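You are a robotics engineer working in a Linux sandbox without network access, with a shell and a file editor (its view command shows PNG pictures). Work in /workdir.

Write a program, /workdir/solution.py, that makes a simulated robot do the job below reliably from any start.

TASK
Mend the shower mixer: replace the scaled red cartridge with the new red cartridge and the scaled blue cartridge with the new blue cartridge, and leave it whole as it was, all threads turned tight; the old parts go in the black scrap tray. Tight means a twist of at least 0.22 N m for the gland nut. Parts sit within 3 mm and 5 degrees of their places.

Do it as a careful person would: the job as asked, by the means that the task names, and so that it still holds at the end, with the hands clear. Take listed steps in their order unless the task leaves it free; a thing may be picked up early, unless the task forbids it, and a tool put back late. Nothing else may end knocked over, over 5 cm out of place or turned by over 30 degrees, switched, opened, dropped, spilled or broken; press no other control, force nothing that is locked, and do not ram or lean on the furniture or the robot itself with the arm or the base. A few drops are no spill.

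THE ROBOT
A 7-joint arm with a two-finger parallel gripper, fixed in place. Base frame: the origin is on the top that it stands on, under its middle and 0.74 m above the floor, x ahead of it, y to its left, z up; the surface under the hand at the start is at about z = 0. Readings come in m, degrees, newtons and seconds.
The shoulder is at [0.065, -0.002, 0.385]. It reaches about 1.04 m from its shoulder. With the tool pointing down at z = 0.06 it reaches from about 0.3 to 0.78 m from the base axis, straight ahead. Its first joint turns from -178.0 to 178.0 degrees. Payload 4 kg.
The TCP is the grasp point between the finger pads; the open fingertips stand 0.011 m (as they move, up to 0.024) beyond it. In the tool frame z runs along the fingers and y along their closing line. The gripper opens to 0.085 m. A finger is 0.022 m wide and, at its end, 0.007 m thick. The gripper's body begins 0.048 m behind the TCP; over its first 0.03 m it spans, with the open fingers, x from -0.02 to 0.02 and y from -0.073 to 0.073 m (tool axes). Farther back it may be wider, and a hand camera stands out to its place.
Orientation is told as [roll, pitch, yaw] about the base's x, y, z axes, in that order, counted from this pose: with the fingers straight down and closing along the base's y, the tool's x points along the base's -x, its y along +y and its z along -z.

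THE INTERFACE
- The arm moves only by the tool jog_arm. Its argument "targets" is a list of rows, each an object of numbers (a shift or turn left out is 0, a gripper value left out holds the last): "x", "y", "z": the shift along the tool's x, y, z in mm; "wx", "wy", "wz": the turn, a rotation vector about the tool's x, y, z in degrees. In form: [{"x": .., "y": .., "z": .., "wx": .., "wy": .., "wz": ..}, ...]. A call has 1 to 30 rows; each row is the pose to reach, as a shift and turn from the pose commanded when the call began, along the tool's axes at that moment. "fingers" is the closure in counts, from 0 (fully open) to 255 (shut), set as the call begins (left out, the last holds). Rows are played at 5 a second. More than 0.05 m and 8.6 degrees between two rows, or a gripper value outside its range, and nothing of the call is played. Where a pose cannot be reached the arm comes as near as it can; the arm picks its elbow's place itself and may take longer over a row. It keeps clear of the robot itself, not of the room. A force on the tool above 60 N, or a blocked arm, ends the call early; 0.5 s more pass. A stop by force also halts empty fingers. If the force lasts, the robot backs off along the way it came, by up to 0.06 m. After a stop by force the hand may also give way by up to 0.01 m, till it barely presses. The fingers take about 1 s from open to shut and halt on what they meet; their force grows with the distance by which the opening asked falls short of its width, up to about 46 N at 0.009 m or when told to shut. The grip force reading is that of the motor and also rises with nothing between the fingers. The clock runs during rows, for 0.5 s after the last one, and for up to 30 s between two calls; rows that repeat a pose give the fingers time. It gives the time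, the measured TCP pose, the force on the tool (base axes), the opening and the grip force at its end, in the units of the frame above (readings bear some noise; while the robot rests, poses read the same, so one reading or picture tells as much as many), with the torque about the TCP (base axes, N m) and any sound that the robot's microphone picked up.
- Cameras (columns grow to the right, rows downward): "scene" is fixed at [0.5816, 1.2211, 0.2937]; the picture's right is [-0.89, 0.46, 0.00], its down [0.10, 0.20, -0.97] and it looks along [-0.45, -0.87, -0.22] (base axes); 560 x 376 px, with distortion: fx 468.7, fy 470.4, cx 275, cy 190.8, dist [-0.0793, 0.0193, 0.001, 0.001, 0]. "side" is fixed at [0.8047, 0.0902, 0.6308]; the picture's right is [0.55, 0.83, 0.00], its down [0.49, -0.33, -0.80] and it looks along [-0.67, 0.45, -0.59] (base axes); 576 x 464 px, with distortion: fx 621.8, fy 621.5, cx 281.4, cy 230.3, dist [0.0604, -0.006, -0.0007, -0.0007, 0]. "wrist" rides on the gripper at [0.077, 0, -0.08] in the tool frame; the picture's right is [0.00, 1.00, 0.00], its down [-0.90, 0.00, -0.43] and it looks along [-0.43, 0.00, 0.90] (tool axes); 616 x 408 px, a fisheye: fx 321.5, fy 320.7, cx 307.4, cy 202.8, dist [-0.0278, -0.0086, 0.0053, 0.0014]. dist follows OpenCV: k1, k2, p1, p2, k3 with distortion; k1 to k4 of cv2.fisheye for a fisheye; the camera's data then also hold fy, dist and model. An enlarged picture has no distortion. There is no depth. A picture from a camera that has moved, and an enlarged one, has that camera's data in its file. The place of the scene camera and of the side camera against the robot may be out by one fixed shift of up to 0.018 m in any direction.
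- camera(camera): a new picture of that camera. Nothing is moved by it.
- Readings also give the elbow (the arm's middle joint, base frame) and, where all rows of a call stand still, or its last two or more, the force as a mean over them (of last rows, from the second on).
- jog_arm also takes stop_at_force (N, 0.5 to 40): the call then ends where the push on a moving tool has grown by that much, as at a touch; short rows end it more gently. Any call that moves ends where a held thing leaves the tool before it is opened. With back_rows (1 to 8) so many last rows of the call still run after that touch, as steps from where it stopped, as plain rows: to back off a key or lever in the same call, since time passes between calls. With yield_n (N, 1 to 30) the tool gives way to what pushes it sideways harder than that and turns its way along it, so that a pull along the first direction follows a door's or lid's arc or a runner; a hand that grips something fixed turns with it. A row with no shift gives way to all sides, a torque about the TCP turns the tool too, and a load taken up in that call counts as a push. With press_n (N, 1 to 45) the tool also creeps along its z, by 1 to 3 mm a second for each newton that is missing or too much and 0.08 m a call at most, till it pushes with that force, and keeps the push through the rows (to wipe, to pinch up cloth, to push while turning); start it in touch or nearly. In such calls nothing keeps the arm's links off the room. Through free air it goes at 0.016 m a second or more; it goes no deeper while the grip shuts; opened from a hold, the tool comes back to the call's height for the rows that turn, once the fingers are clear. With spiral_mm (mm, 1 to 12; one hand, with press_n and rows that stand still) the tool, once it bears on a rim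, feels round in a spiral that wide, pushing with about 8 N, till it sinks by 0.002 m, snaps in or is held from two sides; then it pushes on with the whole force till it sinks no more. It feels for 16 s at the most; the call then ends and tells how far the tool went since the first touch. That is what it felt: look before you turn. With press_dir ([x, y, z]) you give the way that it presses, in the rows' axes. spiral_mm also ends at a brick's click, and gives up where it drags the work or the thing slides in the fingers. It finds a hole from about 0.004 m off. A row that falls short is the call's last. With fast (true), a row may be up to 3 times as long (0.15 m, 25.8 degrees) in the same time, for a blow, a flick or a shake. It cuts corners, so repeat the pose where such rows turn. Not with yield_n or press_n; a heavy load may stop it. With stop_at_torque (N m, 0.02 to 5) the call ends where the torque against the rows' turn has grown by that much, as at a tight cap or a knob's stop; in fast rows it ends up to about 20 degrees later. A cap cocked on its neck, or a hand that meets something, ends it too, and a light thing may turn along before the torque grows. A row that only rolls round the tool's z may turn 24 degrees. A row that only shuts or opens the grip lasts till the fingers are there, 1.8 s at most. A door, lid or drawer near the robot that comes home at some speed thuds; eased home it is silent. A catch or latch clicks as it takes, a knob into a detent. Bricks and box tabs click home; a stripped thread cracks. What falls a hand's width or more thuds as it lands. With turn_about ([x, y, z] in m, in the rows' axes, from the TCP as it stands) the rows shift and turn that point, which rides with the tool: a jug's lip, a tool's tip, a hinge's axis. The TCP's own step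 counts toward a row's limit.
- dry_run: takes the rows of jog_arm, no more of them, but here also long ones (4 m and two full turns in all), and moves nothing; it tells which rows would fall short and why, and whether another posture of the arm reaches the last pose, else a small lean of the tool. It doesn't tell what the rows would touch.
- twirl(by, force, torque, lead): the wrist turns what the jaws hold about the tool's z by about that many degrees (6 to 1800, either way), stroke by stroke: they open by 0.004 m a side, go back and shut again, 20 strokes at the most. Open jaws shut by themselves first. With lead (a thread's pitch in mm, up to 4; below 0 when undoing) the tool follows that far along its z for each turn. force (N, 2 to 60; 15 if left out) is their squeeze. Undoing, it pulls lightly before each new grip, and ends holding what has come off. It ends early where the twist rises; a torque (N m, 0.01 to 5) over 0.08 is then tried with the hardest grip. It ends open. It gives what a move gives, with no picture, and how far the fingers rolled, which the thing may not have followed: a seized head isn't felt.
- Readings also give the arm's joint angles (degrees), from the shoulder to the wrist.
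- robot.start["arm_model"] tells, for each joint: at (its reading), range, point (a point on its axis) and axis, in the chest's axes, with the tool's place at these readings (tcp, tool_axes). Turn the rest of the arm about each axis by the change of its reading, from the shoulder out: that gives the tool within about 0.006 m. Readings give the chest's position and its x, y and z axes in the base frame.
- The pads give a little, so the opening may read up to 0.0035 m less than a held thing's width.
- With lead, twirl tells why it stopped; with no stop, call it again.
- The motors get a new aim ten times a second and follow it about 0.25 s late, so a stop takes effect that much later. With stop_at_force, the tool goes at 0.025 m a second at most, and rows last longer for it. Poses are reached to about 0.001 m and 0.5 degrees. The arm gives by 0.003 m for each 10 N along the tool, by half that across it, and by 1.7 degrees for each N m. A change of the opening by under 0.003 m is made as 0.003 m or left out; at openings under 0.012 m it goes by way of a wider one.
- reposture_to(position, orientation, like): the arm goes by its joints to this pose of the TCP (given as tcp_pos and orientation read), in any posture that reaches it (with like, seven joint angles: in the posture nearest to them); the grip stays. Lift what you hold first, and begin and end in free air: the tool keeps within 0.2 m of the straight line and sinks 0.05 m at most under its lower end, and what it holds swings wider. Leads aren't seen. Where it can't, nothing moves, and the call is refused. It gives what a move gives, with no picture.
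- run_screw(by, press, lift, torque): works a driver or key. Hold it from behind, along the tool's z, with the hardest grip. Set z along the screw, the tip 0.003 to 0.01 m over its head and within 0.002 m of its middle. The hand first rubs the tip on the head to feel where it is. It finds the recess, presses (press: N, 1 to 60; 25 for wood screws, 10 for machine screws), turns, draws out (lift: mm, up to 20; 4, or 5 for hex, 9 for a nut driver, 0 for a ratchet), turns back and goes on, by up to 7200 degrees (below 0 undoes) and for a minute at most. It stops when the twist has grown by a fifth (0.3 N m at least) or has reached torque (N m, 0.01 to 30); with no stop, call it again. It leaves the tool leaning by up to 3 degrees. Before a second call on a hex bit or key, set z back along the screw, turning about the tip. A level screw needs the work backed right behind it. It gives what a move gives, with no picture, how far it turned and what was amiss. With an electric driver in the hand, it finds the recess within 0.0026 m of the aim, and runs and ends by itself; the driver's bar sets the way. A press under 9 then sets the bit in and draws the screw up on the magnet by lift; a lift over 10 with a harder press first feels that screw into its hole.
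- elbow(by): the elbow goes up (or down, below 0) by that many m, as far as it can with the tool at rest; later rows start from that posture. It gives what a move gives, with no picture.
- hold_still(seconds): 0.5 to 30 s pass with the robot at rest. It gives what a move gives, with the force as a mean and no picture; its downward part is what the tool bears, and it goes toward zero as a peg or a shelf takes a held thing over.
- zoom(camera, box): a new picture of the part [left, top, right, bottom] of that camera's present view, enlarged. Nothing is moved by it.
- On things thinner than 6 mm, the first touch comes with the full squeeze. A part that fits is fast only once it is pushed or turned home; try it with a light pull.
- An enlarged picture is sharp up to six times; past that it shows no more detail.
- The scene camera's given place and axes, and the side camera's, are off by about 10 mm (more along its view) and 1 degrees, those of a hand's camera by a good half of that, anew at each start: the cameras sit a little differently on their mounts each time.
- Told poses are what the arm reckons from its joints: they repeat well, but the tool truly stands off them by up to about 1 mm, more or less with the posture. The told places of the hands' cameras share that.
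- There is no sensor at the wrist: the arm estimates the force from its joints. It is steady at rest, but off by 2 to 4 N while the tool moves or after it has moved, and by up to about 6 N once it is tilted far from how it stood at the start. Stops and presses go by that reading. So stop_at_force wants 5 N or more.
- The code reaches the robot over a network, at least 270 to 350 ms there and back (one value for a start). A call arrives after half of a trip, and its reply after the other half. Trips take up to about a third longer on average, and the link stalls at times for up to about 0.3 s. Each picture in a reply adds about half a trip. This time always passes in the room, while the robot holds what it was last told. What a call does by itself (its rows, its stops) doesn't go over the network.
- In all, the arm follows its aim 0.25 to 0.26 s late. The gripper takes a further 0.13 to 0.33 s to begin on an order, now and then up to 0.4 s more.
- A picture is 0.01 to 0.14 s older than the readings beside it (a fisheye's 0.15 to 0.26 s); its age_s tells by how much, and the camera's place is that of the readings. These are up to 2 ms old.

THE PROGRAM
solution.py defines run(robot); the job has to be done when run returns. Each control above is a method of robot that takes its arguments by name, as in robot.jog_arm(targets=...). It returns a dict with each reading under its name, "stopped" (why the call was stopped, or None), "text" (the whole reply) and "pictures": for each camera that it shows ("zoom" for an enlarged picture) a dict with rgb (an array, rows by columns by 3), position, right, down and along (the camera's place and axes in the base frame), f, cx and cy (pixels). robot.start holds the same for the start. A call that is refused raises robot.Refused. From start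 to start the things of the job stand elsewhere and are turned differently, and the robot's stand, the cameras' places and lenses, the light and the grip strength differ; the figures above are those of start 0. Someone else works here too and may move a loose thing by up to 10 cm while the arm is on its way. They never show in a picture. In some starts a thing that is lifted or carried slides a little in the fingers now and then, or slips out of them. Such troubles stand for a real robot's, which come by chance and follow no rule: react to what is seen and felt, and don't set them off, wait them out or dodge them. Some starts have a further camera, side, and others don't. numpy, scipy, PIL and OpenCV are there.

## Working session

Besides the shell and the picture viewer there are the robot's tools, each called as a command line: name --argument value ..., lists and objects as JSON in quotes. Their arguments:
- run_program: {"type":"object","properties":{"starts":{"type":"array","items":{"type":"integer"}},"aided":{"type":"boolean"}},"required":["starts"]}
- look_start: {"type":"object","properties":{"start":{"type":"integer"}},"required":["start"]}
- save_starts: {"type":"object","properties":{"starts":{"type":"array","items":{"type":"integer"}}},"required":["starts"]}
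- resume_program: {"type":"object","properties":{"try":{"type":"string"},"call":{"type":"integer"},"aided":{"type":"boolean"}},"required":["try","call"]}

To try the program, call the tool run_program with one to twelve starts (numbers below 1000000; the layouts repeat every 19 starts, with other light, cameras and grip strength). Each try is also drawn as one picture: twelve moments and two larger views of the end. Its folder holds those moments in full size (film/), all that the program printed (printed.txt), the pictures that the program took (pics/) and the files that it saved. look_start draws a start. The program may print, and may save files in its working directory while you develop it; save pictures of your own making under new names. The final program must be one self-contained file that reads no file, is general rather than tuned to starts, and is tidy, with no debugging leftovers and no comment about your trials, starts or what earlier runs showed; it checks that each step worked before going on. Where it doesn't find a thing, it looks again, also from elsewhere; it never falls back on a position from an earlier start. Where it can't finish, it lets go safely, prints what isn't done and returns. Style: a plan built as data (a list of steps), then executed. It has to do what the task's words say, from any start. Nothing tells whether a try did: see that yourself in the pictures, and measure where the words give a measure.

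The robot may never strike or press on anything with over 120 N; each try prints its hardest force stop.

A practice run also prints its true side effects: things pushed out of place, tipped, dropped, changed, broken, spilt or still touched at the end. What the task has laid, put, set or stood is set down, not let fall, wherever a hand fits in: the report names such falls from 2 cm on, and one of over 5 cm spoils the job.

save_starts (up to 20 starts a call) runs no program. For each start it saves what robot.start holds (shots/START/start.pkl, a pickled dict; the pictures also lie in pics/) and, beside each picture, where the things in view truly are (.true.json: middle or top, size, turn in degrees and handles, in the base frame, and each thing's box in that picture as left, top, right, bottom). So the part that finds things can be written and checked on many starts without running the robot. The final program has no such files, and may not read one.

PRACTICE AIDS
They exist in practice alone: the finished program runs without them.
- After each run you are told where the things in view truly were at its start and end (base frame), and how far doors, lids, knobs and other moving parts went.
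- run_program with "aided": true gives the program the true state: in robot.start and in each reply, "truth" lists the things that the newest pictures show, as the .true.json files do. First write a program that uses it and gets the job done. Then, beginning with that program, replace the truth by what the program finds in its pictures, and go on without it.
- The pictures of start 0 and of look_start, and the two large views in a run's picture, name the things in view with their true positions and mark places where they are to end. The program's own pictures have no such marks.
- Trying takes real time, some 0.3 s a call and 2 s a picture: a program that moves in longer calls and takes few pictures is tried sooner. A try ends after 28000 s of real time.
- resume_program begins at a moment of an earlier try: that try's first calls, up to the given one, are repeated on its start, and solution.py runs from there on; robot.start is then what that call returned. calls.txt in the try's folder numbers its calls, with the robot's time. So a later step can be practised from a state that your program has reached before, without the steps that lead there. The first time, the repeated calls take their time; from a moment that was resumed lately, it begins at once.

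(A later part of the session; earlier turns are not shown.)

```bash
cd /workdir; for s in 503 511; do echo == $s; grep -n -m1 -B32 'nowhere' runs/018_start$s/log.txt | head -0; awk '/DROP cover/{p=1} p' runs/018_start$s/log.txt | grep -v 'look #\|settle' | head -28 | cut -c1-230; done
```

```text
== 503
  DROP cover plate [447.5, 427.5, 146.1] y60.0 t0.0 in mixer frame [12.0, -127.0, 146.0]
    heard thud
!! remove cover plate: dropped on purpose
  feel #51 [447.5, 427.5, 168.5] -> False p[447.2, 426.9, 168.9] roll12 lean0.2 F[0.8, 0.3, 0.3] Tz-0.12 gap0.0
    pin_down #60 cover plate: s0.83 w1.60 n668 [448.6, 426.1, 9.7] y-120.5 t180.0  err [0.6, 1.1, -0.3] cpu29
  EXAMINED cover plate s0.83 w1.60 n668 [448.6, 426.1, 9.7] y-120.5 t180.0 [{'centre': [0.448, 0.425, 0.005], 'yaw': 59.0, 'tilt': 0}]
    track #62 cover plate: s0.88 w0.58 n106 [448.7, 426.4, 9.9] y-120.8 t180.0 d[0.1, 0.2, 0.2] r[0.0, -0.0, -0.3] err [0.7, 1.4, -0.1] cpu0
  feel #64 [441.0, 413.5, 25.3] -> False p[440.7, 413.3, 25.2] roll9 lean30.2 F[0.1, -0.4, 1.3] Tz-0.08 gap0.0723
  feel #66 [441.0, 413.5, 171.3] -> False p[441.5, 413.2, 171.6] roll9 lean30.1 F[1.0, -1.5, -1.2] Tz-0.23 gap0.056
    in_hand #69 cover plate: s0.89 w0.59 n144 [444.8, 385.6, 239.2] y-45.0 t90.0 d[0.9, -0.1, -0.9] r[-0.2, 0.1, 0.1] err [0.4, 0.1, 0.2] cpu1
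    bare True [444.0, 386.0, 95.0] y-45.0 t90.0
  feel #71 [432.3, 397.0, 70.6] -> True p[432.8, 397.5, 81.3] roll-118 lean60.1 F[1.4, -1.3, 0.2] Tz0.05 gap0.056
    track #75 cover plate: s0.89 w0.59 n206 [444.3, 386.0, 95.5] y-44.5 t90.0 d[0.3, -0.0, 0.5] r[0.0, 0.0, 0.5] err [0.8, 0.5, 0.5] cpu0
    track #77 cover plate: s0.61 w0.31 n124 [444.1, 385.6, 94.8] y-45.8 t90.0 d[-0.2, -0.5, -0.7] r[-0.0, 0.0, -1.3] err [0.6, -0.0, -0.2] cpu0
    track #80 cover plate: s0.57 w0.27 n270 [443.6, 385.6, 95.0] y-45.3 t90.0 d[-0.5, 0.0, 0.2] r[-0.0, 0.0, 0.5] err [0.2, 0.0, 0.0] cpu0
    pin_down #88 cover plate: s0.45 w0.25 n254 [-80.1, 420.7, 36.2] y164.8 t0.0  err [-527.1, 38.7, -53.8] cpu13
    pin_down #96 cover plate: s0.52 w0.45 n473 [-33.4, 920.5, 32.3] y-159.7 t115.8  err [-484.7, 536.9, -64.9] cpu49
  EXAMINED cover plate NONE [{'centre': [0.447, 0.382, 0.095], 'yaw': 135.0, 'tilt': 90}]
    discover cover plate: none cpu1
    discover cover plate: none cpu1
    discover cover plate: none cpu0
    discover cover plate: none cpu0
    discover cover plate: none cpu1
    discover cover plate: none cpu1
    discover #110 cover plate: s0.53 w0.23 n232 [487.3, 371.2, 95.0] y-13.9 t90.0  err [45.2, -12.0, -0.0] cpu3
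    pin_down #118 cover plate: s0.77 w0.47 n256 [98.0, 547.2, 46.0] y137.2 t32.8  err [-351.0, 167.1, -44.8] cpu13
    pin_down #126 cover plate: s0.73 w0.43 n256 [686.2, 515.2, 46.5] y8.3 t31.3  err [241.8, 133.5, -44.3] cpu61
  EXAMINED cover plate NONE [{'centre': [0.447, 0.382, 0.095], 'yaw': 135.0, 'tilt': 90}]
== 511
  DROP cover plate [379.0, 490.3, 147.3] y64.4 t0.1 in mixer frame [0.0, -70.0, 147.0]
    heard thud
!! fit cover plate: dropped on purpose
  feel #271 [378.7, 489.7, 168.5] -> False p[378.4, 489.4, 167.8] roll8 lean0.2 F[-0.5, 1.2, 1.1] Tz-0.11 gap0.0
    pin_down #278 cover plate: s0.88 w1.73 n668 [383.5, 488.0, 14.4] y-116.8 t170.4  err [0.8, 0.4, -0.5] cpu34
  EXAMINED cover plate s0.88 w1.73 n668 [383.5, 488.0, 14.4] y-116.8 t170.4 [{'centre': [0.382, 0.488, 0.01], 'yaw': 63.0, 'tilt': 10}]
    track #281 cover plate: s0.93 w0.63 n188 [383.3, 488.2, 14.6] y-116.8 t170.4 d[-0.2, 0.2, 0.3] r[0.0, -0.0, 0.0] err [0.6, 0.6, -0.3] cpu0
  feel #283 [385.4, 487.2, 28.5] -> False p[385.4, 487.1, 28.7] roll12 lean9.5 F[-1.8, 1.1, 2.0] Tz0.0 gap0.0724
  feel #285 [385.4, 487.2, 173.8] -> False p[385.4, 487.1, 173.6] roll12 lean9.5 F[-1.3, 0.9, -2.0] Tz-0.06 gap0.0559
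    in_hand #287 cover plate: s0.76 w0.46 n170 [478.5, 441.9, 155.0] y-60.2 t179.8 d[0.9, -0.5, 0.4] r[0.1, 0.0, -0.1] err [0.5, -0.1, 0.0] cpu0
    bare True [477.5, 442.5, 10.0] y-60.0 t180.0
  feel #289 [476.6, 442.9, 13.9] -> True p[477.0, 443.5, 24.4] roll73 lean0.2 F[-0.2, -0.1, 2.5] Tz-0.02 gap0.0559
    track #293 cover plate: s0.92 w0.62 n188 [477.7, 443.7, 10.0] y-59.8 t180.0 d[0.2, 1.2, -0.0] r[0.0, 0.0, 0.2] err [0.7, 0.7, -0.0] cpu0
    track #295 cover plate: s0.91 w0.61 n108 [477.6, 443.5, 10.1] y-59.8 t180.0 d[-0.1, -0.2, 0.1] r[-0.0, -0.0, -0.0] err [0.6, 0.5, 0.1] cpu0
    track #297 cover plate: s0.88 w0.58 n130 [477.7, 443.7, 10.2] y-59.8 t180.0 d[0.1, 0.3, 0.1] r[-0.0, -0.0, -0.0] err [0.7, 0.7, 0.2] cpu0
    track #299 cover plate: s0.91 w0.61 n108 [477.3, 443.6, 10.0] y-59.8 t180.0 d[-0.4, -0.1, -0.1] r[0.0, 0.0, 0.0] err [0.3, 0.6, 0.0] cpu0
  feel #301 [484.9, 430.7, 25.4] -> False p[485.0, 430.7, 25.9] roll62 lean29.9 F[-1.2, 1.3, 1.6] Tz0.03 gap0.0721
  feel #303 [484.9, 430.7, 171.3] -> False p[485.1, 430.7, 171.7] roll62 lean30.0 F[-1.6, 1.3, -0.4] Tz-0.07 gap0.0559
    in_hand #306 cover plate: s0.83 w0.53 n146 [437.0, 469.1, 240.7] y134.8 t89.9 d[0.9, -0.1, 0.5] r[0.1, -0.2, -0.1] err [0.4, 0.7, 0.7] cpu1
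    bare True [436.0, 469.0, 95.0] y135.0 t90.0
  feel #308 [446.3, 457.8, 69.4] -> True p[447.0, 458.2, 79.8] roll110 lean60.5 F[1.6, 0.1, 1.1] Tz0.15 gap0.0559
    track #312 cover plate: s0.73 w0.43 n206 [437.0, 469.8, 95.0] y135.0 t90.0 d[1.0, 0.8, 0.0] r[0.0, 0.0, 0.0] err [1.5, 0.3, 0.0] cpu0
    track #315 cover plate: s0.56 w0.26 n270 [436.6, 469.7, 95.2] y135.0 t90.0 d[-0.5, -0.0, 0.2] r[-0.0, -0.0, 0.0] err [1.0, 0.3, 0.2] cpu0
    pin_down #323 cover plate: s0.70 w0.40 n130 [-29.9, 398.9, 47.5] y168.5 t30.0  err [-464.3, -73.6, -43.2] cpu12
    pin_down #329 cover plate: s0.50 w0.40 n481 [26.4, 799.3, 25.7] y43.2 t95.0  err [-402.0, 329.7, -69.8] cpu22
  EXAMINED cover plate NONE [{'centre': [0.432, 0.473, 0.095], 'yaw': 135.0, 'tilt': 90}]
    discover cover plate: none cpu2
    discover #333 cover plate: s0.47 w0.17 n164 [381.9, 463.8, 103.0] y-86.6 t90.0  err [-49.8, -14.2, 8.0] cpu2
```

```bash
cd /workdir; echo 501; tail -62 runs/018_start501/log.txt | grep -v '^  File\|^    [a-z_]*[ .(].*[^0-9]$\|~\|\^' | head -40 | cut -c1-200; echo 508; grep 'DROP\|EXAMINED\|^!!\|^==\|heard' runs/018_start508/log.txt | cut -c1-200; ls runs/018_start508; cat runs/018_start508/printed.txt | tail -5
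```

```text
501
    track #276 scaled blue cartridge: s0.69 w0.39 n146 [335.8, 602.2, 17.1] y-112.1 t99.5 d[0.2, -0.0, 0.2] r[-0.0, 0.0, -0.7]  cpu0
  feel #277 [321.0, 565.8, 26.4] -> False p[320.8, 565.0, 26.0] roll2 lean0.6 F[1.6, -0.3, 0.8] Tz0.06 gap0.0275
  feel #279 [321.0, 565.8, 171.2] -> False p[321.6, 565.5, 171.2] roll2 lean0.5 F[1.8, 0.3, -0.1] Tz-0.05 gap0.0115
  look #281 t858.0 p[433.0, 302.0, 171.0] roll65 lean1
    in_hand #281 scaled blue cartridge: s0.87 w0.46 n66 [423.5, 339.1, 162.6] y-75.3 t100.1 d[0.5, -1.2, 0.3] r[0.7, 0.2, -0.0] err [0.2, -1.2, 0.5] cpu0
    bare True [423.6, 340.8, 17.3] y-75.0 t99.5
  feel #283 [433.4, 303.4, 16.3] -> True p[433.5, 303.2, 26.9] roll65 lean1.4 F[2.2, 0.2, 1.1] Tz0.13 gap0.0115
  look #287 t874.3 p[434.0, 303.0, 169.0] roll65 lean1
    track #287 scaled blue cartridge: s0.72 w0.42 n146 [423.4, 341.7, 17.2] y-75.3 t99.5 d[-0.2, 0.8, -0.1] r[0.0, 0.0, -0.3] err [0.1, 0.3, 0.5] cpu0
  look #289 t879.7 p[440.0, 278.0, 170.0] roll-87 lean39
    track #289 scaled blue cartridge: s0.76 w0.46 n158 [423.1, 341.8, 17.2] y-74.8 t99.5 d[-0.3, 0.1, -0.0] r[-0.0, -0.0, 0.6] err [0.2, 0.4, 0.4] cpu0
  feel #290 [440.3, 278.5, 28.5] -> False p[441.4, 279.4, 29.2] roll-86 lean39.7 F[0.7, -1.0, 0.5] Tz0.05 gap0.0284
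  feel #292 [440.3, 278.5, 174.3] -> False p[440.7, 278.6, 175.2] roll-86 lean39.6 F[0.8, -0.4, -0.6] Tz0.1 gap0.0115
  look #294 t900.4 p[306.0, 674.0, 208.0] roll87 lean60
    in_hand #294 scaled blue cartridge: s0.67 w0.28 n57 [289.3, 690.6, 146.3] y135.1 t0.5 d[-0.7, 0.6, 0.1] r[0.4, 0.4, -0.0] err [-0.5, -0.6, -0.7] cpu0
    track #294 scrap tray: s0.00 w0.00 n0 [283.1, 666.3, 0.0] y71.6 t0.0 d[0.0, 0.0, 1.1] r[0.0, 0.0, 0.0] err [1.1, 5.3, 0.0] cpu0
    discover scrap tray: none cpu0
  look #296 t905.1 p[398.0, 635.0, 360.0] roll0 lean35
    discover scrap tray: none cpu0
  look #298 t909.7 p[159.0, 561.0, 360.0] roll0 lean22
    discover #298 scrap tray: s0.87 w0.57 n134 [281.1, 661.7, -0.5] y71.3 t0.0  err [-0.9, 0.7, -0.5] cpu1
Traceback (most recent call last):
TypeError: 'NoneType' object is not subscriptable

508
== survey mixer #0 t0.0 real0
== find scrap tray #17 t34.8 real123
== map_table mixer #17 t34.8 real134
== find new red cartridge #17 t34.8 real135
== find new blue cartridge #17 t34.8 real149
== remove red handle #17 t34.8 real158
    heard pop
== remove blue handle #30 t87.3 real294
    heard pop
== remove cover plate #43 t119.4 real411
  DROP cover plate [499.6, 497.9, 147.5] y78.3 t0.1 in mixer frame [6.0, 17.0, 147.0]
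!! remove cover plate: dropped on purpose
  EXAMINED cover plate s0.84 w1.60 n668 [366.0, 536.7, 9.2] y105.7 t180.0 []
== remove red gland nut #90 t289.7 real894
  DROP red gland nut [402.5, 562.5, 145.0] y180.0 t0.0 in mixer frame [50.0, 125.0, 145.0]
    heard thud
!! remove red gland nut: dropped on purpose
  EXAMINED red gland nut s0.81 w1.53 n525 [403.1, 562.3, -0.3] y-1.2 t0.0 [{'centre': [0.403, 0.562, 0.011], 'yaw': -61.0, 'tilt': 0}, {'centre': [0.525, 0.538, 0.06], 'yaw': 79.0, 'tilt': 0}]
== scrap scaled red cartridge #139 t456.2 real1500
  DROP scaled red cartridge [486.0, 548.8, 145.0] y77.5 t1.3 in mixer frame [53.0, 40.0, 145.0]
    heard thud
!! scrap scaled red cartridge: dropped on purpose
  EXAMINED scaled red cartridge s0.70 w1.21 n429 [465.7, 686.4, 16.3] y88.3 t99.5 [{'centre': [0.467, 0.721, 0.012], 'yaw': -103.0, 'tilt': 100}]
== fit new red cartridge #170 t547.0 real1756
  DROP new red cartridge [480.8, 422.5, 145.0] y33.9 t0.1 in mixer frame [-71.0, 21.0, 145.0]
!! fit new red cartridge: dropped on purpose
  EXAMINED new red cartridge s0.74 w1.33 n476 [434.1, 431.0, 5.3] y-9.1 t50.8 [{'centre': [0.461, 0.427, 0.029], 'yaw': -58.0, 'tilt': 52}]
== fit red gland nut #206 t650.2 real2044
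== tighten red gland nut #221 t687.8 real2167
== remove blue gland nut #251 t772.0 real2794
== scrap scaled blue cartridge #283 t874.7 real3337
  DROP scaled blue cartridge [517.9, 555.3, 145.0] y81.3 t0.2 in mixer frame [66.0, 10.0, 145.0]
    heard thud
!! scrap scaled blue cartridge: dropped on purpose
  EXAMINED scaled blue cartridge s0.71 w1.24 n438 [485.2, 667.6, 16.3] y96.5 t99.5 [{'centre': [0.481, 0.702, 0.012], 'yaw': -18.0, 'tilt': 100}]
== fit new blue cartridge #317 t968.9 real3640
== fit blue gland nut #334 t1027.4 real3839
  DROP blue gland nut [405.3, 546.2, 145.0] y117.6 t0.0 in mixer frame [35.0, 119.0, 145.0]
    heard thud
!! fit blue gland nut: dropped on purpose
  EXAMINED blue gland nut s0.88 w1.74 n577 [414.2, 562.0, 21.8] y-157.2 t180.0 [{'centre': [0.505, 0.44, 0.06], 'yaw': -86.0, 'tilt': 0}, {'centre': [0.414, 0.562, 0.011], 'yaw': -98.0, 'tilt': 180}]
!! fit blue gland nut: there is no way to take the blue gland nut
  EXAMINED blue gland nut s0.79 w1.47 n555 [414.5, 561.8, 21.2] y-158.4 t180.0 [{'centre': [0.505, 0.44, 0.06], 'yaw': -86.0, 'tilt': 0}, {'centre': [0.414, 0.562, 0.011], 'yaw': -98.0, 'tilt': 180}]
!! fit blue gland nut: no grip on the blue gland nut suits its place
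== tighten blue gland nut #432 t1400.5 real4906
== fit cover plate #458 t1483.1 real5231
== fit red handle #473 t1524.3 real5357
    heard snap
== fit blue handle #495 t1570.1 real5599
== inspect scrap tray #521 t1620.0 real5899
== inspect mixer #523 t1623.8 real5915
!! The mixer is mended.
calls.txt
film
film.png
log.txt
looks.pkl
pics
printed.txt
rec.pkl
solution.py
states.pkl.gz
scrap scaled blue cartridge: dropped on purpose
fit blue gland nut: dropped on purpose
fit blue gland nut: there is no way to take the blue gland nut
fit blue gland nut: no grip on the blue gland nut suits its place
The mixer is mended.
```

```bash
cd /workdir && cat build.sh && wc -l src/*.py && cat src/e_scene.py
```

```text
#!/bin/bash
cd /workdir; if [ "$1" = final ]; then cat src/[a-h]_*.py > solution.py; else cat src/[a-h]_*.py src/z_dev.py $@ > solution.py; fi; python3 -c "import solution" && wc -l solution.py; rm -rf __pycache__
   104 src/a_geom.py
   181 src/b_arm.py
   313 src/c_vision.py
   140 src/d_things.py
   439 src/e_scene.py
   163 src/f_grips.py
   554 src/g_job.py
    67 src/x_exp.py
    18 src/y_drop.py
    83 src/z_dev.py
  2062 total
# ---------------------------------------------------------------- what the camera has seen

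CELL, CORNER, CELLS = 0.005, np.array([-0.35, -0.55]), (300, 340)
CRUISE, LEAFLET_TOP = 0.145, 0.28
ON_A_TOP, ANYHOW = np.array([0.01, 0.01, 0.0007, 0.1, 0.1, 6]), np.array([0.01, 0.01, 0.01, 12, 12, 12])


def cell_of(points):
    index = np.clip(((points[..., :2] - CORNER) / CELL).astype(int), 0, np.array(CELLS) - 1)
    return index[..., 0], index[..., 1]


def chroma(rgb):
    return np.log((rgb[..., [0, 2]] + 4) / (rgb[..., [1]] + 4))


class Scene:
    """Where the things are and where the table is bare, from the wrist camera's pictures."""

    def __init__(self):
        self.mount = Mount()
        self.mixer, self.tray = Body(), Tray()
        self.parts = [Plate()]
        for side in SIDES:
            self.parts += [Handle(side), Nut(side), Cartridge("scaled", side), Cartridge("new", side)]
        for part in self.parts:
            part.fitted = not part.name.startswith("new")
        self.cells = level(CORNER + CELL * (np.indices(CELLS).reshape(2, -1).T + 0.5), 0)
        self.bare, self.wooden, self.paper, self.tall = (np.zeros(CELLS, bool) for _ in range(4))
        self.inland, self.shelter = np.ones(CELLS), np.ones(CELLS)
        self.table_colour, self.balked = None, []

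    def named(self, name):
        return next(thing for thing in [self.mixer, self.tray] + self.parts if thing.name == name)

    def known(self, *but):
        return [thing for thing in [self.mixer, self.tray] + self.parts if thing.pose is not None and thing not in but]

    def in_front(self, thing):
        """The things that may hide a thing; those on the mixer count as the mixer's own."""
        return [other for other in self.known(thing, self.tray) if not (thing is self.mixer and other.fitted)]

    def on_mixer(self, part):
        return part.seat if part.pose is None else inverse(self.mixer.pose) @ part.pose

    def shape_of(self, thing):
        if thing is not self.mixer:
            return thing.shape
        return Shape(*thing.shape.pieces, *[piece.moved(self.on_mixer(part))
                                            for part in self.parts if part.fitted for piece in part.shape.pieces])

    def put(self, thing, pose):
        if thing is self.mixer:
            for part in self.parts:
                if part.fitted:
                    part.pose = pose @ self.on_mixer(part)
        elif thing is self.tray:
            for part in self.parts:
                if part.scrapped:
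                    part.pose = pose @ inverse(thing.pose) @ part.pose
        thing.pose = pose

    def forget(self, thing):
        if thing.pose is not None:
            thing.last_seen = thing.place
        if thing is not self.mixer:
            thing.pose, thing.fitted, thing.scrapped = None, False, False

    def refine(self, thing, pose, views, spread=ON_A_TOP, **options):
        spread = spread * [1, 1, 1, 1, 1, bool(thing.symmetry) or pose[2, 2] < 0.9]
        middle = apply(pose, thing.shape.corners.mean(axis=0))
        return Fit(self.shape_of(thing), pose, shift(*middle), spread, views, self.in_front(thing), **options)

    @staticmethod
    def either_way(thing, pose, fit_near):
        """The fit near a pose; for the plate, the one with its ends swapped if the colours say so."""
        fit = fit_near(pose)
        if isinstance(thing, Plate):
            swapped = fit_near(pose @ turn(z=180))
            if swapped.score > 1.08 * fit.score:
                return swapped
        return fit

    def track(self, thing, view):
        """The best fit of a thing close to where it was."""
        def fit_near(pose):
            turns = (0, -3, 3) if thing.symmetry or not thing.upright else (0,)
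            guesses = [shift(*thing.place) @ turn(z=by) @ shift(*-thing.place) @ pose for by in turns]
            poses = search(self.shape_of(thing), guesses, 0.012, view, self.in_front(thing), keep=2)
            return max((self.refine(thing, guess, [view]) for guess in poses + [pose]), key=lambda fit: fit.score)

        return self.either_way(thing, self.levelled(thing, thing.pose), fit_near)

    def settle(self, part, views):
        """The best fit of a part on its stem or in its bore, at whatever height it has come to rest."""
        seat, others = self.mixer.pose @ part.seat, self.in_front(part)
        spread = np.array([0.0007, 0.0007, 0.0004, 0.1, 0.1, 2 * bool(part.symmetry)])

        def best_at(believed, heights):
            spins = range(-30, 30, 4) if part.symmetry == 60 else [0]
            guesses = [at_height(believed, z) @ turn(z=spin) for z in heights for spin in spins]
            poses = search(part.shape, guesses, 0.0005, views[0], others, keep=2) or [believed]
            return max((Fit(part.shape, pose, pose, spread, views, others, (3, 2, 2)) for pose in poses),
                       key=lambda fit: fit.score)

        def fit_near(pose):
            same = best_at(pose, [pose[2, 3]])
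            other = best_at(pose, seat[2, 3] + np.arange(0, part.entry + 0.001, 0.003))
            return other if other.score > 1.2 * same.score else same

        return self.either_way(part, seat if part.pose is None else part.pose, fit_near)

    @staticmethod
    def in_hand(part, views):
        """The best fit of a held part, which may have slid and swung between the fingers."""
        hand, spread = views[0].hand, np.array([0.002, 0.0004, 0.002, 0.2, 1.0, 0.2 * bool(part.symmetry)])
        best = Fit(part.shape, part.pose, hand, spread, views[:1])
        guesses = [hand @ shift(z=z) @ turn(y=swing) @ inverse(hand) @ part.pose
                   for z in (-0.005, 0, 0.005, 0.01, 0.015) for swing in (0, -3, 3, -7, 7, -12, 12, -20, 20)]
        for pose in search(part.shape, guesses, 0.005, views[0], plane=hand @ turn(x=90), keep=4):
            fit = Fit(part.shape, pose, hand, spread * [1, 1, 1, 1, 2, 1], views[:1])
            if fit.score > 1.15 * best.score and fit.count >= 50:
                best = fit
        if len(views) > 1:
            best.pose = Fit(part.shape, best.pose, hand, spread, views, reaches=(3, 2, 2)).pose
        return best

    @staticmethod
    def levelled(thing, pose, within=2.0):
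        """The pose in which the thing rests on a level top, if there is one within so many degrees of this."""
        spins = range(0, 360, thing.symmetry) if thing.symmetry else (0, heading(-pose[2, :2]))
        options = itertools.product([pose @ turn(z=spin) for spin in spins], thing.rests)
        spun, rest = min(options, key=lambda pair: round(angle(pair[0][2, :3], pair[1][2, :3]), 3))
        if angle(spun[2, :3], rest[2, :3]) > within:
            return pose
        z = pose[2, 3] - rest[2, 3]
        top = min((0, TRAY_FLOOR, BOARD_TOP), key=lambda top: abs(top - z))
        return standing(pose[0, 3], pose[1, 3], top if z < 0.0095 else z, heading(spun[:3, 1]) - 90) @ rest

    def strange(self, view):
        """The pixels that show neither the table nor the board where one of them is known to be."""
        rgb = cv2.GaussianBlur(view.rgb, (0, 0), 1)
        cells = cell_of(view.ground(np.dstack(np.indices(view.clear.shape)[::-1]), 0))
        table = ndimage.binary_fill_holes(self.bare) & ~ndimage.binary_dilation(self.wooden | self.tall, iterations=2)
        board = ndimage.binary_erosion(self.wooden, iterations=2)
        return table[cells] & ~self.table_like(rgb) | board[cells] & (self.against_table(rgb)[1] < 0.25)

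    def patches(self, thing, view, paint):
        """The patches of a paint in a view that no other known thing accounts for."""
        if paint == PLAIN:
            mask = ndimage.binary_fill_holes(self.strange(view) & view.clear)
        elif paint == DARK:
            grey, _, light = self.against_table(cv2.GaussianBlur(view.rgb, (0, 0), 1.5))
            mask = (light < 0.25) | ((light < 0.8) & (grey > 0.07))
            return view.blobs(ndimage.binary_opening(ndimage.binary_fill_holes(mask & view.clear), iterations=3))
        else:
            mask = view.tints[..., paint - 1] > {RED: 0.18, BLUE: 0.12, BRASS: 0.5}[paint]
        others = self.in_front(thing) if paint != PLAIN else self.known(thing)
        taken = view.cover(apply(other.pose, piece.corners) for other in others for piece in other.shape.pieces
                           if paint in (PLAIN, piece.paint))
        mask &= ~ndimage.binary_dilation(taken, iterations=2)
        return view.blobs(mask if paint in (RED, BLUE) else ndimage.binary_opening(mask, iterations=2))

    def guesses(self, thing, view, rests):
        """Groups of poses that the patches in a view suggest."""
        paints = [paint for paint, _, _ in thing.marks] + [RED, BLUE] * bool(thing.pairs)
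        patches = {paint: self.patches(thing, view, paint) for paint in paints}

        def sightings(paint, point, area):
            for pixels in patches[paint]:
                place = view.ground(pixels.mean(axis=0), point[2])
                size = len(pixels) / view.focal.prod() * np.sum((place - view.eye) ** 2)
                if 0.2 < size / area < 2.5 and 0.2 < radius(place) < 1.0:
                    yield place, pixels

        for rest, ((x, y, z), area) in itertools.product(rests, thing.pairs):
            ends = apply(rest, [(-x, y, z), (x, y, z)])
            for (red, _), (blue, _) in itertools.product(sightings(RED, ends[0], area), sightings(BLUE, ends[1], area)):
                if rest[2, 2] > 0.1 and abs(np.linalg.norm(blue - red) / (2 * x) - 1) < 0.12:
                    yield [standing(*(red + blue)[:2] / 2, 0, heading(blue - red) + by)
                           @ shift(*-ends.mean(axis=0)[:2]) @ rest for by in (0, -2, 2)]
        for rest, (paint, point, area) in itertools.product(rests, thing.marks):
            point = apply(rest, point)
            for place, pixels in sightings(paint, point, area):
                yaws = range(0, 360, 10) if abs(rest[2, 2]) < 0.99 else range(0, max(thing.symmetry, 1), 6)
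                slides = [0]
                if isinstance(thing, Plate) and abs(rest[2, 0]) < 0.9:
                    box = cv2.boxPoints(cv2.minAreaRect(view.ground(pixels, point[2])[:, :2].astype(np.float32)))
                    side = max(box[1] - box[0], box[2] - box[1], key=np.linalg.norm)
                    place, yaws = box.mean(axis=0), (heading(side), heading(-side))
                    slides = np.array([-0.5, 0, 0.5]) * (thing.length - np.linalg.norm(side))
                yield [standing(*place[:2], 0, yaw) @ shift(slide - point[0], -point[1]) @ rest
                       for yaw in yaws for slide in slides]

    def doubtful(self, thing, pose):
        """Whether a pose lies off the table or on the leaflet, whose drawings look much like the parts."""
        cell = cell_of(thing.middle(pose))
        return self.tall[cell] or self.inland[cell] == 0

    def has_its_metal(self, cartridge, pose, views):
        """Whether the stem at this pose is brass for a new cartridge, or chalky for a scaled one."""
        stem, warmths = apply(pose, np.linspace((0, 0, 0.034), (0, 0, 0.069), 15)), []
        for view in views:
            colours, shown = self.colours_at(view, stem, self.in_front(cartridge), 0.5)
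            if shown.sum() >= 5:
                warmths.append(np.median(self.against_table(colours[shown])[1]))
        return bool(warmths) and (max(warmths) > 0.45 if cartridge.new else np.median(warmths) < 0.6)

    def credits(self, thing, fit, views):
        """Whether a fit is good and shows this very thing, not a drawing or a part that looks like it."""
        if not fit.good or fit.score < 0.68 and self.doubtful(thing, fit.pose):
            return False
        twins = [other for other in self.known(thing) if type(other) is type(thing)]
        if any(np.linalg.norm(other.middle(other.pose) - thing.middle(fit.pose)) < 0.01 for other in twins):
            return False
        return not isinstance(thing, Cartridge) or self.has_its_metal(thing, fit.pose, views)

    def candidates(self, thing, views, rests):
        """Fits in single views from every guess, the likeliest first and only a few for any one place."""
        shape, others = self.shape_of(thing), self.in_front(thing)
        span = 0.015 if isinstance(thing, (Tray, Plate)) else 0.007
        fits = [self.refine(thing, pose, [view]) for view in views for guesses in self.guesses(thing, view, rests)
                for pose in search(shape, guesses, span, view, others, keep=1)]
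        chosen = []
        for fit in sorted(fits, key=lambda fit: -fit.weight):
            least = 0.6 if self.doubtful(thing, fit.pose) else 0.25
            if fit.score > least and sum(distance(fit.pose, other.pose) < 0.05 for other in chosen) < 10:
                chosen.append(fit)
        return chosen[:40]

    def discover(self, thing, views, together=True):
        """The best fit of a thing that rests on the table or the board anywhere in the views, or None."""
        tops = (0, BOARD_TOP) if isinstance(thing, Part) else (0,)
        fits = self.candidates(thing, views, [raised(rest, top) for rest in thing.rests for top in tops])
        if together and len(views) > 1:
            fits = [self.refine(thing, fit.pose, views) for fit in fits]
        return next((fit for fit in sorted(fits, key=lambda fit: -fit.weight) if self.credits(thing, fit, views)), None)

    def dangling(self, part, views):
        """Fits of a part that hangs askew on the tip of a stem, the likeliest first."""
        tips = [apply(stem.pose, (0, 0, 0.07)) for stem in self.parts if stem.fitted and isinstance(stem, Cartridge)]
        fits = []
        for tip, tilt, view in itertools.product(tips, part.dangles, views):
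            guesses = [standing(*tip, yaw) @ turn(y=tilt) @ turn(z=spin) @ shift(z=-0.017)
                       for yaw in range(0, 360, 20) for spin in range(0, max(part.symmetry, 1), 30)]
            fits += [self.refine(part, pose, [view], ANYHOW)
                     for pose in search(part.shape, guesses, 0.012, view, self.in_front(part), keep=1)]
        return sorted(fits, key=lambda fit: -fit.weight)

    def unbound(self, part, poses, views):
        """Fits near some poses that may tilt any way, the likeliest first."""
        fits = [self.refine(part, pose, views, ANYHOW, reaches=(7, 5, 4, 3, 2, 2)) for pose in poses]
        return sorted(fits, key=lambda fit: -fit.weight)

    def pin_down(self, part, views):
        """The best fit in several views of a part that may have fallen, even onto the mixer; or None."""
        tops = (0, BOARD_TOP) + part.ledges
        rests = [raised(rest, top) for rest in part.rests for top in tops] + [part.tipped(*by) for by in part.askew]
        found = self.candidates(part, views, rests) + self.dangling(part, views)[:6]
        free = self.unbound(part, [fit.pose for fit in found], views)
        if isinstance(part, Nut):
            spun = [fit.pose @ turn(z=spin) for fit in free[:3] for spin in range(0, 60, 12)]
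            free = self.unbound(part, spun, views)
        flat = [self.refine(part, self.levelled(part, fit.pose, 20), views) for fit in free[:4] + found[:4]]
        ranked = ([(fit.weight, fit) for fit in free] + [(fit.weight * 1.12, fit) for fit in flat]
                  + [(fit.weight * 1.25, fit) for fit in [self.settle(part, views)]])
        ranked.sort(key=lambda pair: -pair[0])
        return next((fit for _, fit in ranked if self.credits(part, fit, views)), None)

    def calibrate(self, views):
        """Finds the camera's true seat on the hand from views of the mixer; gives the misfit in sigmas."""
        shape, rough, seen = self.shape_of(self.mixer), self.mixer.pose, []
        slack = np.diag(np.array([0.0004] * 3 + [0.1] * 3) ** 2)
        for view in views:
            for pose in search(shape, [rough @ turn(z=by) for by in (0, -2, 2)], 0.02, view, keep=1):
                fit = Fit(shape, pose, pose, np.array([0.01] * 3 + [1, 1, 3]), [view], reaches=(8, 6, 4, 3, 2, 2))
                if fit.score > 0.4 and fit.count > 300:
                    scatter = np.linalg.inv(fit.certainty + 1e-6 * np.eye(6)) * 4 + slack
                    seen.append((view, inverse(view.pose) @ fit.pose, np.linalg.cholesky(np.linalg.inv(scatter)).T))
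        if len(seen) < 3:
            return np.inf

        def mixer(p):
            return standing(rough[0, 3] + p[6], rough[1, 3] + p[7], p[8], heading(rough[:3, 0]) + p[9])

        def misfit(p):
            parts = [weight @ untwist(inverse(mixer(p)) @ view.told @ twist(p[:6]) @ pose) for view, pose, weight in seen]
            return np.r_[np.hstack(parts), p[:3] / 0.01, p[3:6] / 1.0, p[8] / 0.0005]

        best = least_squares(misfit, np.zeros(10), x_scale=[1e-3] * 3 + [0.3] * 3 + [1e-3] * 3 + [0.3], loss="soft_l1")
        self.mount.error = twist(best.x[:6])
        self.put(self.mixer, mixer(best.x))
        for view in views:
            view.mask_hand()
        return float(np.sqrt(np.mean(best.fun ** 2)))

    @staticmethod
    def colours_at(view, points, things, blur=1.5):
        """The colours of some points in a view, and which of them it shows past the things."""
        pixels = view.project(points)
        shown = view.shows(pixels)
        for thing in things:
            shown[shown] = ~thing.shape.hides(thing.pose, points[shown], view.eye)
        pixels = np.clip(pixels.round().astype(int), 0, np.array(view.clear.shape[::-1]) - 1)
        return cv2.GaussianBlur(view.rgb, (0, 0), blur)[pixels[:, 1], pixels[:, 0]], shown

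    def learn_table(self, views):
        """Takes the commonest colour round the mixer for the table's."""
        ring = self.cells[np.linalg.norm(self.cells - self.mixer.place, axis=1) < 0.15]
        seen = [self.colours_at(view, ring, self.known()) for view in views]
        colours = np.vstack([colours[shown] for colours, shown in seen])
        tints = chroma(colours)
        alike = np.linalg.norm(tints[::25, None] - tints, axis=2) < 0.03
        self.table_colour = np.median(colours[alike[alike.sum(axis=1).argmax()]], axis=0)

    def against_table(self, rgb):
        """How much less green, how much warmer and how many times brighter than the table a colour is."""
        red, blue = np.moveaxis(chroma(rgb) - chroma(self.table_colour), -1, 0)
        return red + blue, red - blue, rgb[..., 1] / self.table_colour[1]

    def table_like(self, rgb):
        grey, warm, light = self.against_table(rgb)
        return (np.abs(grey) < 0.055) & (np.abs(warm) < 0.18) & (light > 0.3)

    def map_ground(self, view):
        colours, shown = self.colours_at(view, self.cells, self.known())
        grey, warm, light = (layer.reshape(CELLS) for layer in self.against_table(colours))
        shown = shown.reshape(CELLS)
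        paper = shown & (grey > 0.06) & (grey < 0.25) & (warm > -0.05) & (warm < 0.3) & (light > 0.6)
        self.bare |= ndimage.binary_opening(shown & self.table_like(colours).reshape(CELLS), np.ones((9, 9)))
        self.wooden |= ndimage.binary_opening(shown & (warm > 0.35), iterations=7)
        self.paper |= ndimage.binary_closing(ndimage.binary_opening(paper, iterations=2), iterations=8)
        self.tall = ndimage.binary_opening(self.paper & ~self.wooden & ~self.bare, iterations=3)

    def measure_ground(self):
        """Works out for each cell how far it lies from the table's edge and from the leaflet."""
        border = cv2.convexHull(np.argwhere(self.bare)[:, ::-1].astype(np.int32))
        self.inland = ndimage.distance_transform_edt(cv2.fillConvexPoly(np.zeros(CELLS, np.uint8), border, 1)) * CELL
        if self.tall.any():
            self.shelter = ndimage.distance_transform_edt(~self.tall) * CELL

    def brush(self, hand):
        """How deep the hand or the forearm comes into the room that the upright leaflet needs."""
        wrist = wrist_of(hand)
        limb = np.vstack([np.linspace(apply(hand, (0, 0, -0.1)), wrist, 6), wrist - 0.1 * forearm_of(hand)])
        return max(0, np.minimum(0.085 - self.shelter[cell_of(limb)], LEAFLET_TOP + 0.075 - limb[:, 2]).max())

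    def is_bare(self, view, part, pose):
        """Whether the view still shows bare table where a part is to stand; forgets the spot if not."""
        flat = apply(pose, part.shape.corners)[:, :2]
        near = self.cells[np.linalg.norm(self.cells[:, :2] - flat.mean(axis=0), axis=1) < 0.14]
        hull = cv2.convexHull(flat.astype(np.float32))
        cells = near[[cv2.pointPolygonTest(hull, (x, y), True) > -0.015 for x, y, _ in near]]
        colours, shown = self.colours_at(view, cells, self.known())
        grey, warm, light = self.against_table(colours)
        taken = shown & ((np.abs(grey) > 0.15) | (np.abs(warm) > 0.35))
        if taken.sum() < 12:
            return True
        self.bare[cell_of(cells[taken])] = False
        return False

    def heights(self, *but):
        """The height of the known things over each cell."""
        tops = np.zeros(CELLS, np.float32)
        for thing in self.known(*but):
            for solid in thing.shape.solids:
                corners = apply(thing.pose, solid.corners)
                hull = cv2.convexHull(np.column_stack(cell_of(corners)[::-1]).astype(np.int32))
                drawn = cv2.drawContours(np.zeros_like(tops), [hull], 0, float(corners[:, 2].max()),
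                                         1 if thing is self.tray else cv2.FILLED)
                tops = np.maximum(tops, drawn)
        return tops

    def ceiling(self, *but):
        """The height above which the way is free."""
        return max([CRUISE] + [apply(thing.pose, thing.shape.corners)[:, 2].max() + 0.02 for thing in self.known(*but)])

    def spots(self, part, rest=np.eye(4)):
        """Poses for a part on bare table, each with a cost.

        Roomy ones close to the mixer, away from the table's edge and from the leaflet, cost least."""
        free = self.bare & ~ndimage.binary_fill_holes(ndimage.grey_dilation(self.heights(part), 3) > 0)
        plate = self.named("cover plate")
        if isinstance(part, Handle) and plate.fitted:
            for _, berth in self.spots(plate)[:1]:
                free[cell_of(apply(berth, between(plate.shape.corners * [1, 1.6, 1])))] = False
        room = ndimage.distance_transform_edt(free) * CELL
        drawbacks = (30 * np.maximum(0.07 - room, 0) + 10 * np.maximum(0.12 - self.inland, 0)
                     + 15 * np.maximum(0.14 - self.shelter, 0))
        places = self.cells.reshape(*CELLS, 3)[::3, ::3].reshape(-1, 3)
        reach = np.linalg.norm(places[:, :2] - SHOULDER[:2], axis=1)
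        places = places[np.abs(reach - 0.52) < (0.17 if rest[2, 2] > 0.9 else 0.23)]
        middle = part.middle(rest)
        beyond = max(np.ptp(apply(rest, part.shape.corners)[:, 0]) / 2 - 0.025, 0)
        found = []
        for yaw in range(0, 360, 15):
            cells = cell_of(places[:, None] + np.linspace(-beyond, beyond, 5)[:, None] * direction(yaw))
            costs = 4 * np.linalg.norm(places - self.mixer.place, axis=1) + drawbacks[cells].max(axis=1)
            roomy = room[cells].min(axis=1) >= 0.04
            ranked = [k for k in np.argsort(costs) if roomy[k]]
            found += [(costs[k], standing(*places[k], yaw) @ shift(-middle[0], -middle[1]) @ rest)
                      for k in ranked[:60:6] + ranked[60::len(ranked) // 12 + 1]]
        return sorted(found, key=lambda pair: pair[0])

    def tray_spots(self, part):
        """Poses for a part in the tray, away from what is in there; upright ones cost least."""
        taken = [other.place for other in self.parts if other.scrapped and other is not part]
        found = []
        for x, y in ((-0.025, 0), (0.025, 0), (0, -0.02), (0, 0.02)):
            place = apply(self.tray.pose, (x, y, TRAY_FLOOR))
            room = min((np.linalg.norm((place - other)[:2]) for other in taken), default=1)
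            cost = 1 + abs(y) * 25 + 100 * max(0.045 - room, 0) - np.linalg.norm(place - SHOULDER)
            found += [(cost, standing(*place, yaw)) for yaw in range(0, 360, 15)]
            for yaw in (heading(self.tray.pose[:3, 0]) + by for by in ((90, 270) if x else (0, 180))):
                found += [(cost + 2, standing(*place, yaw) @ shift(-0.035) @ rest) for rest in part.rests[1:]]
        return sorted(found, key=lambda pair: pair[0])

    def seats(self, part):
        """The poses in which a part may sit on the mixer."""
        yaws = range(0, 360, 15) if isinstance(part, (Nut, Cartridge)) else [0]
        return [(0, self.mixer.pose @ part.seat @ turn(z=yaw)) for yaw in yaws]

    def on_stem(self, part, play):
        """Whether a part is in line with its seat, and at most that much above it."""
        pose = inverse(part.seat) @ self.on_mixer(part)
        straight = pose[2, 2] > 0.997 and (pose[0, 0] > 0.997 or not isinstance(part, Plate))
        return bool(straight and np.hypot(*pose[:2, 3]) < 0.003 and -0.004 < pose[2, 3] < play + 0.0025)

    def is_home(self, part, play=0.0):
        play += 0.002 * isinstance(part, Cartridge)
        return part.fitted and self.on_stem(part, play) and (not isinstance(part, Handle) or part.snapped)

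    def in_tray(self, part):
        if part.pose is None or part.fitted:
            return False
        corners = apply(inverse(self.tray.pose) @ part.pose, part.shape.corners)
        return bool((np.abs(corners.mean(axis=0)[:2]) < [0.055, 0.045]).all() and corners[:, 2].min() < 0.012)
```

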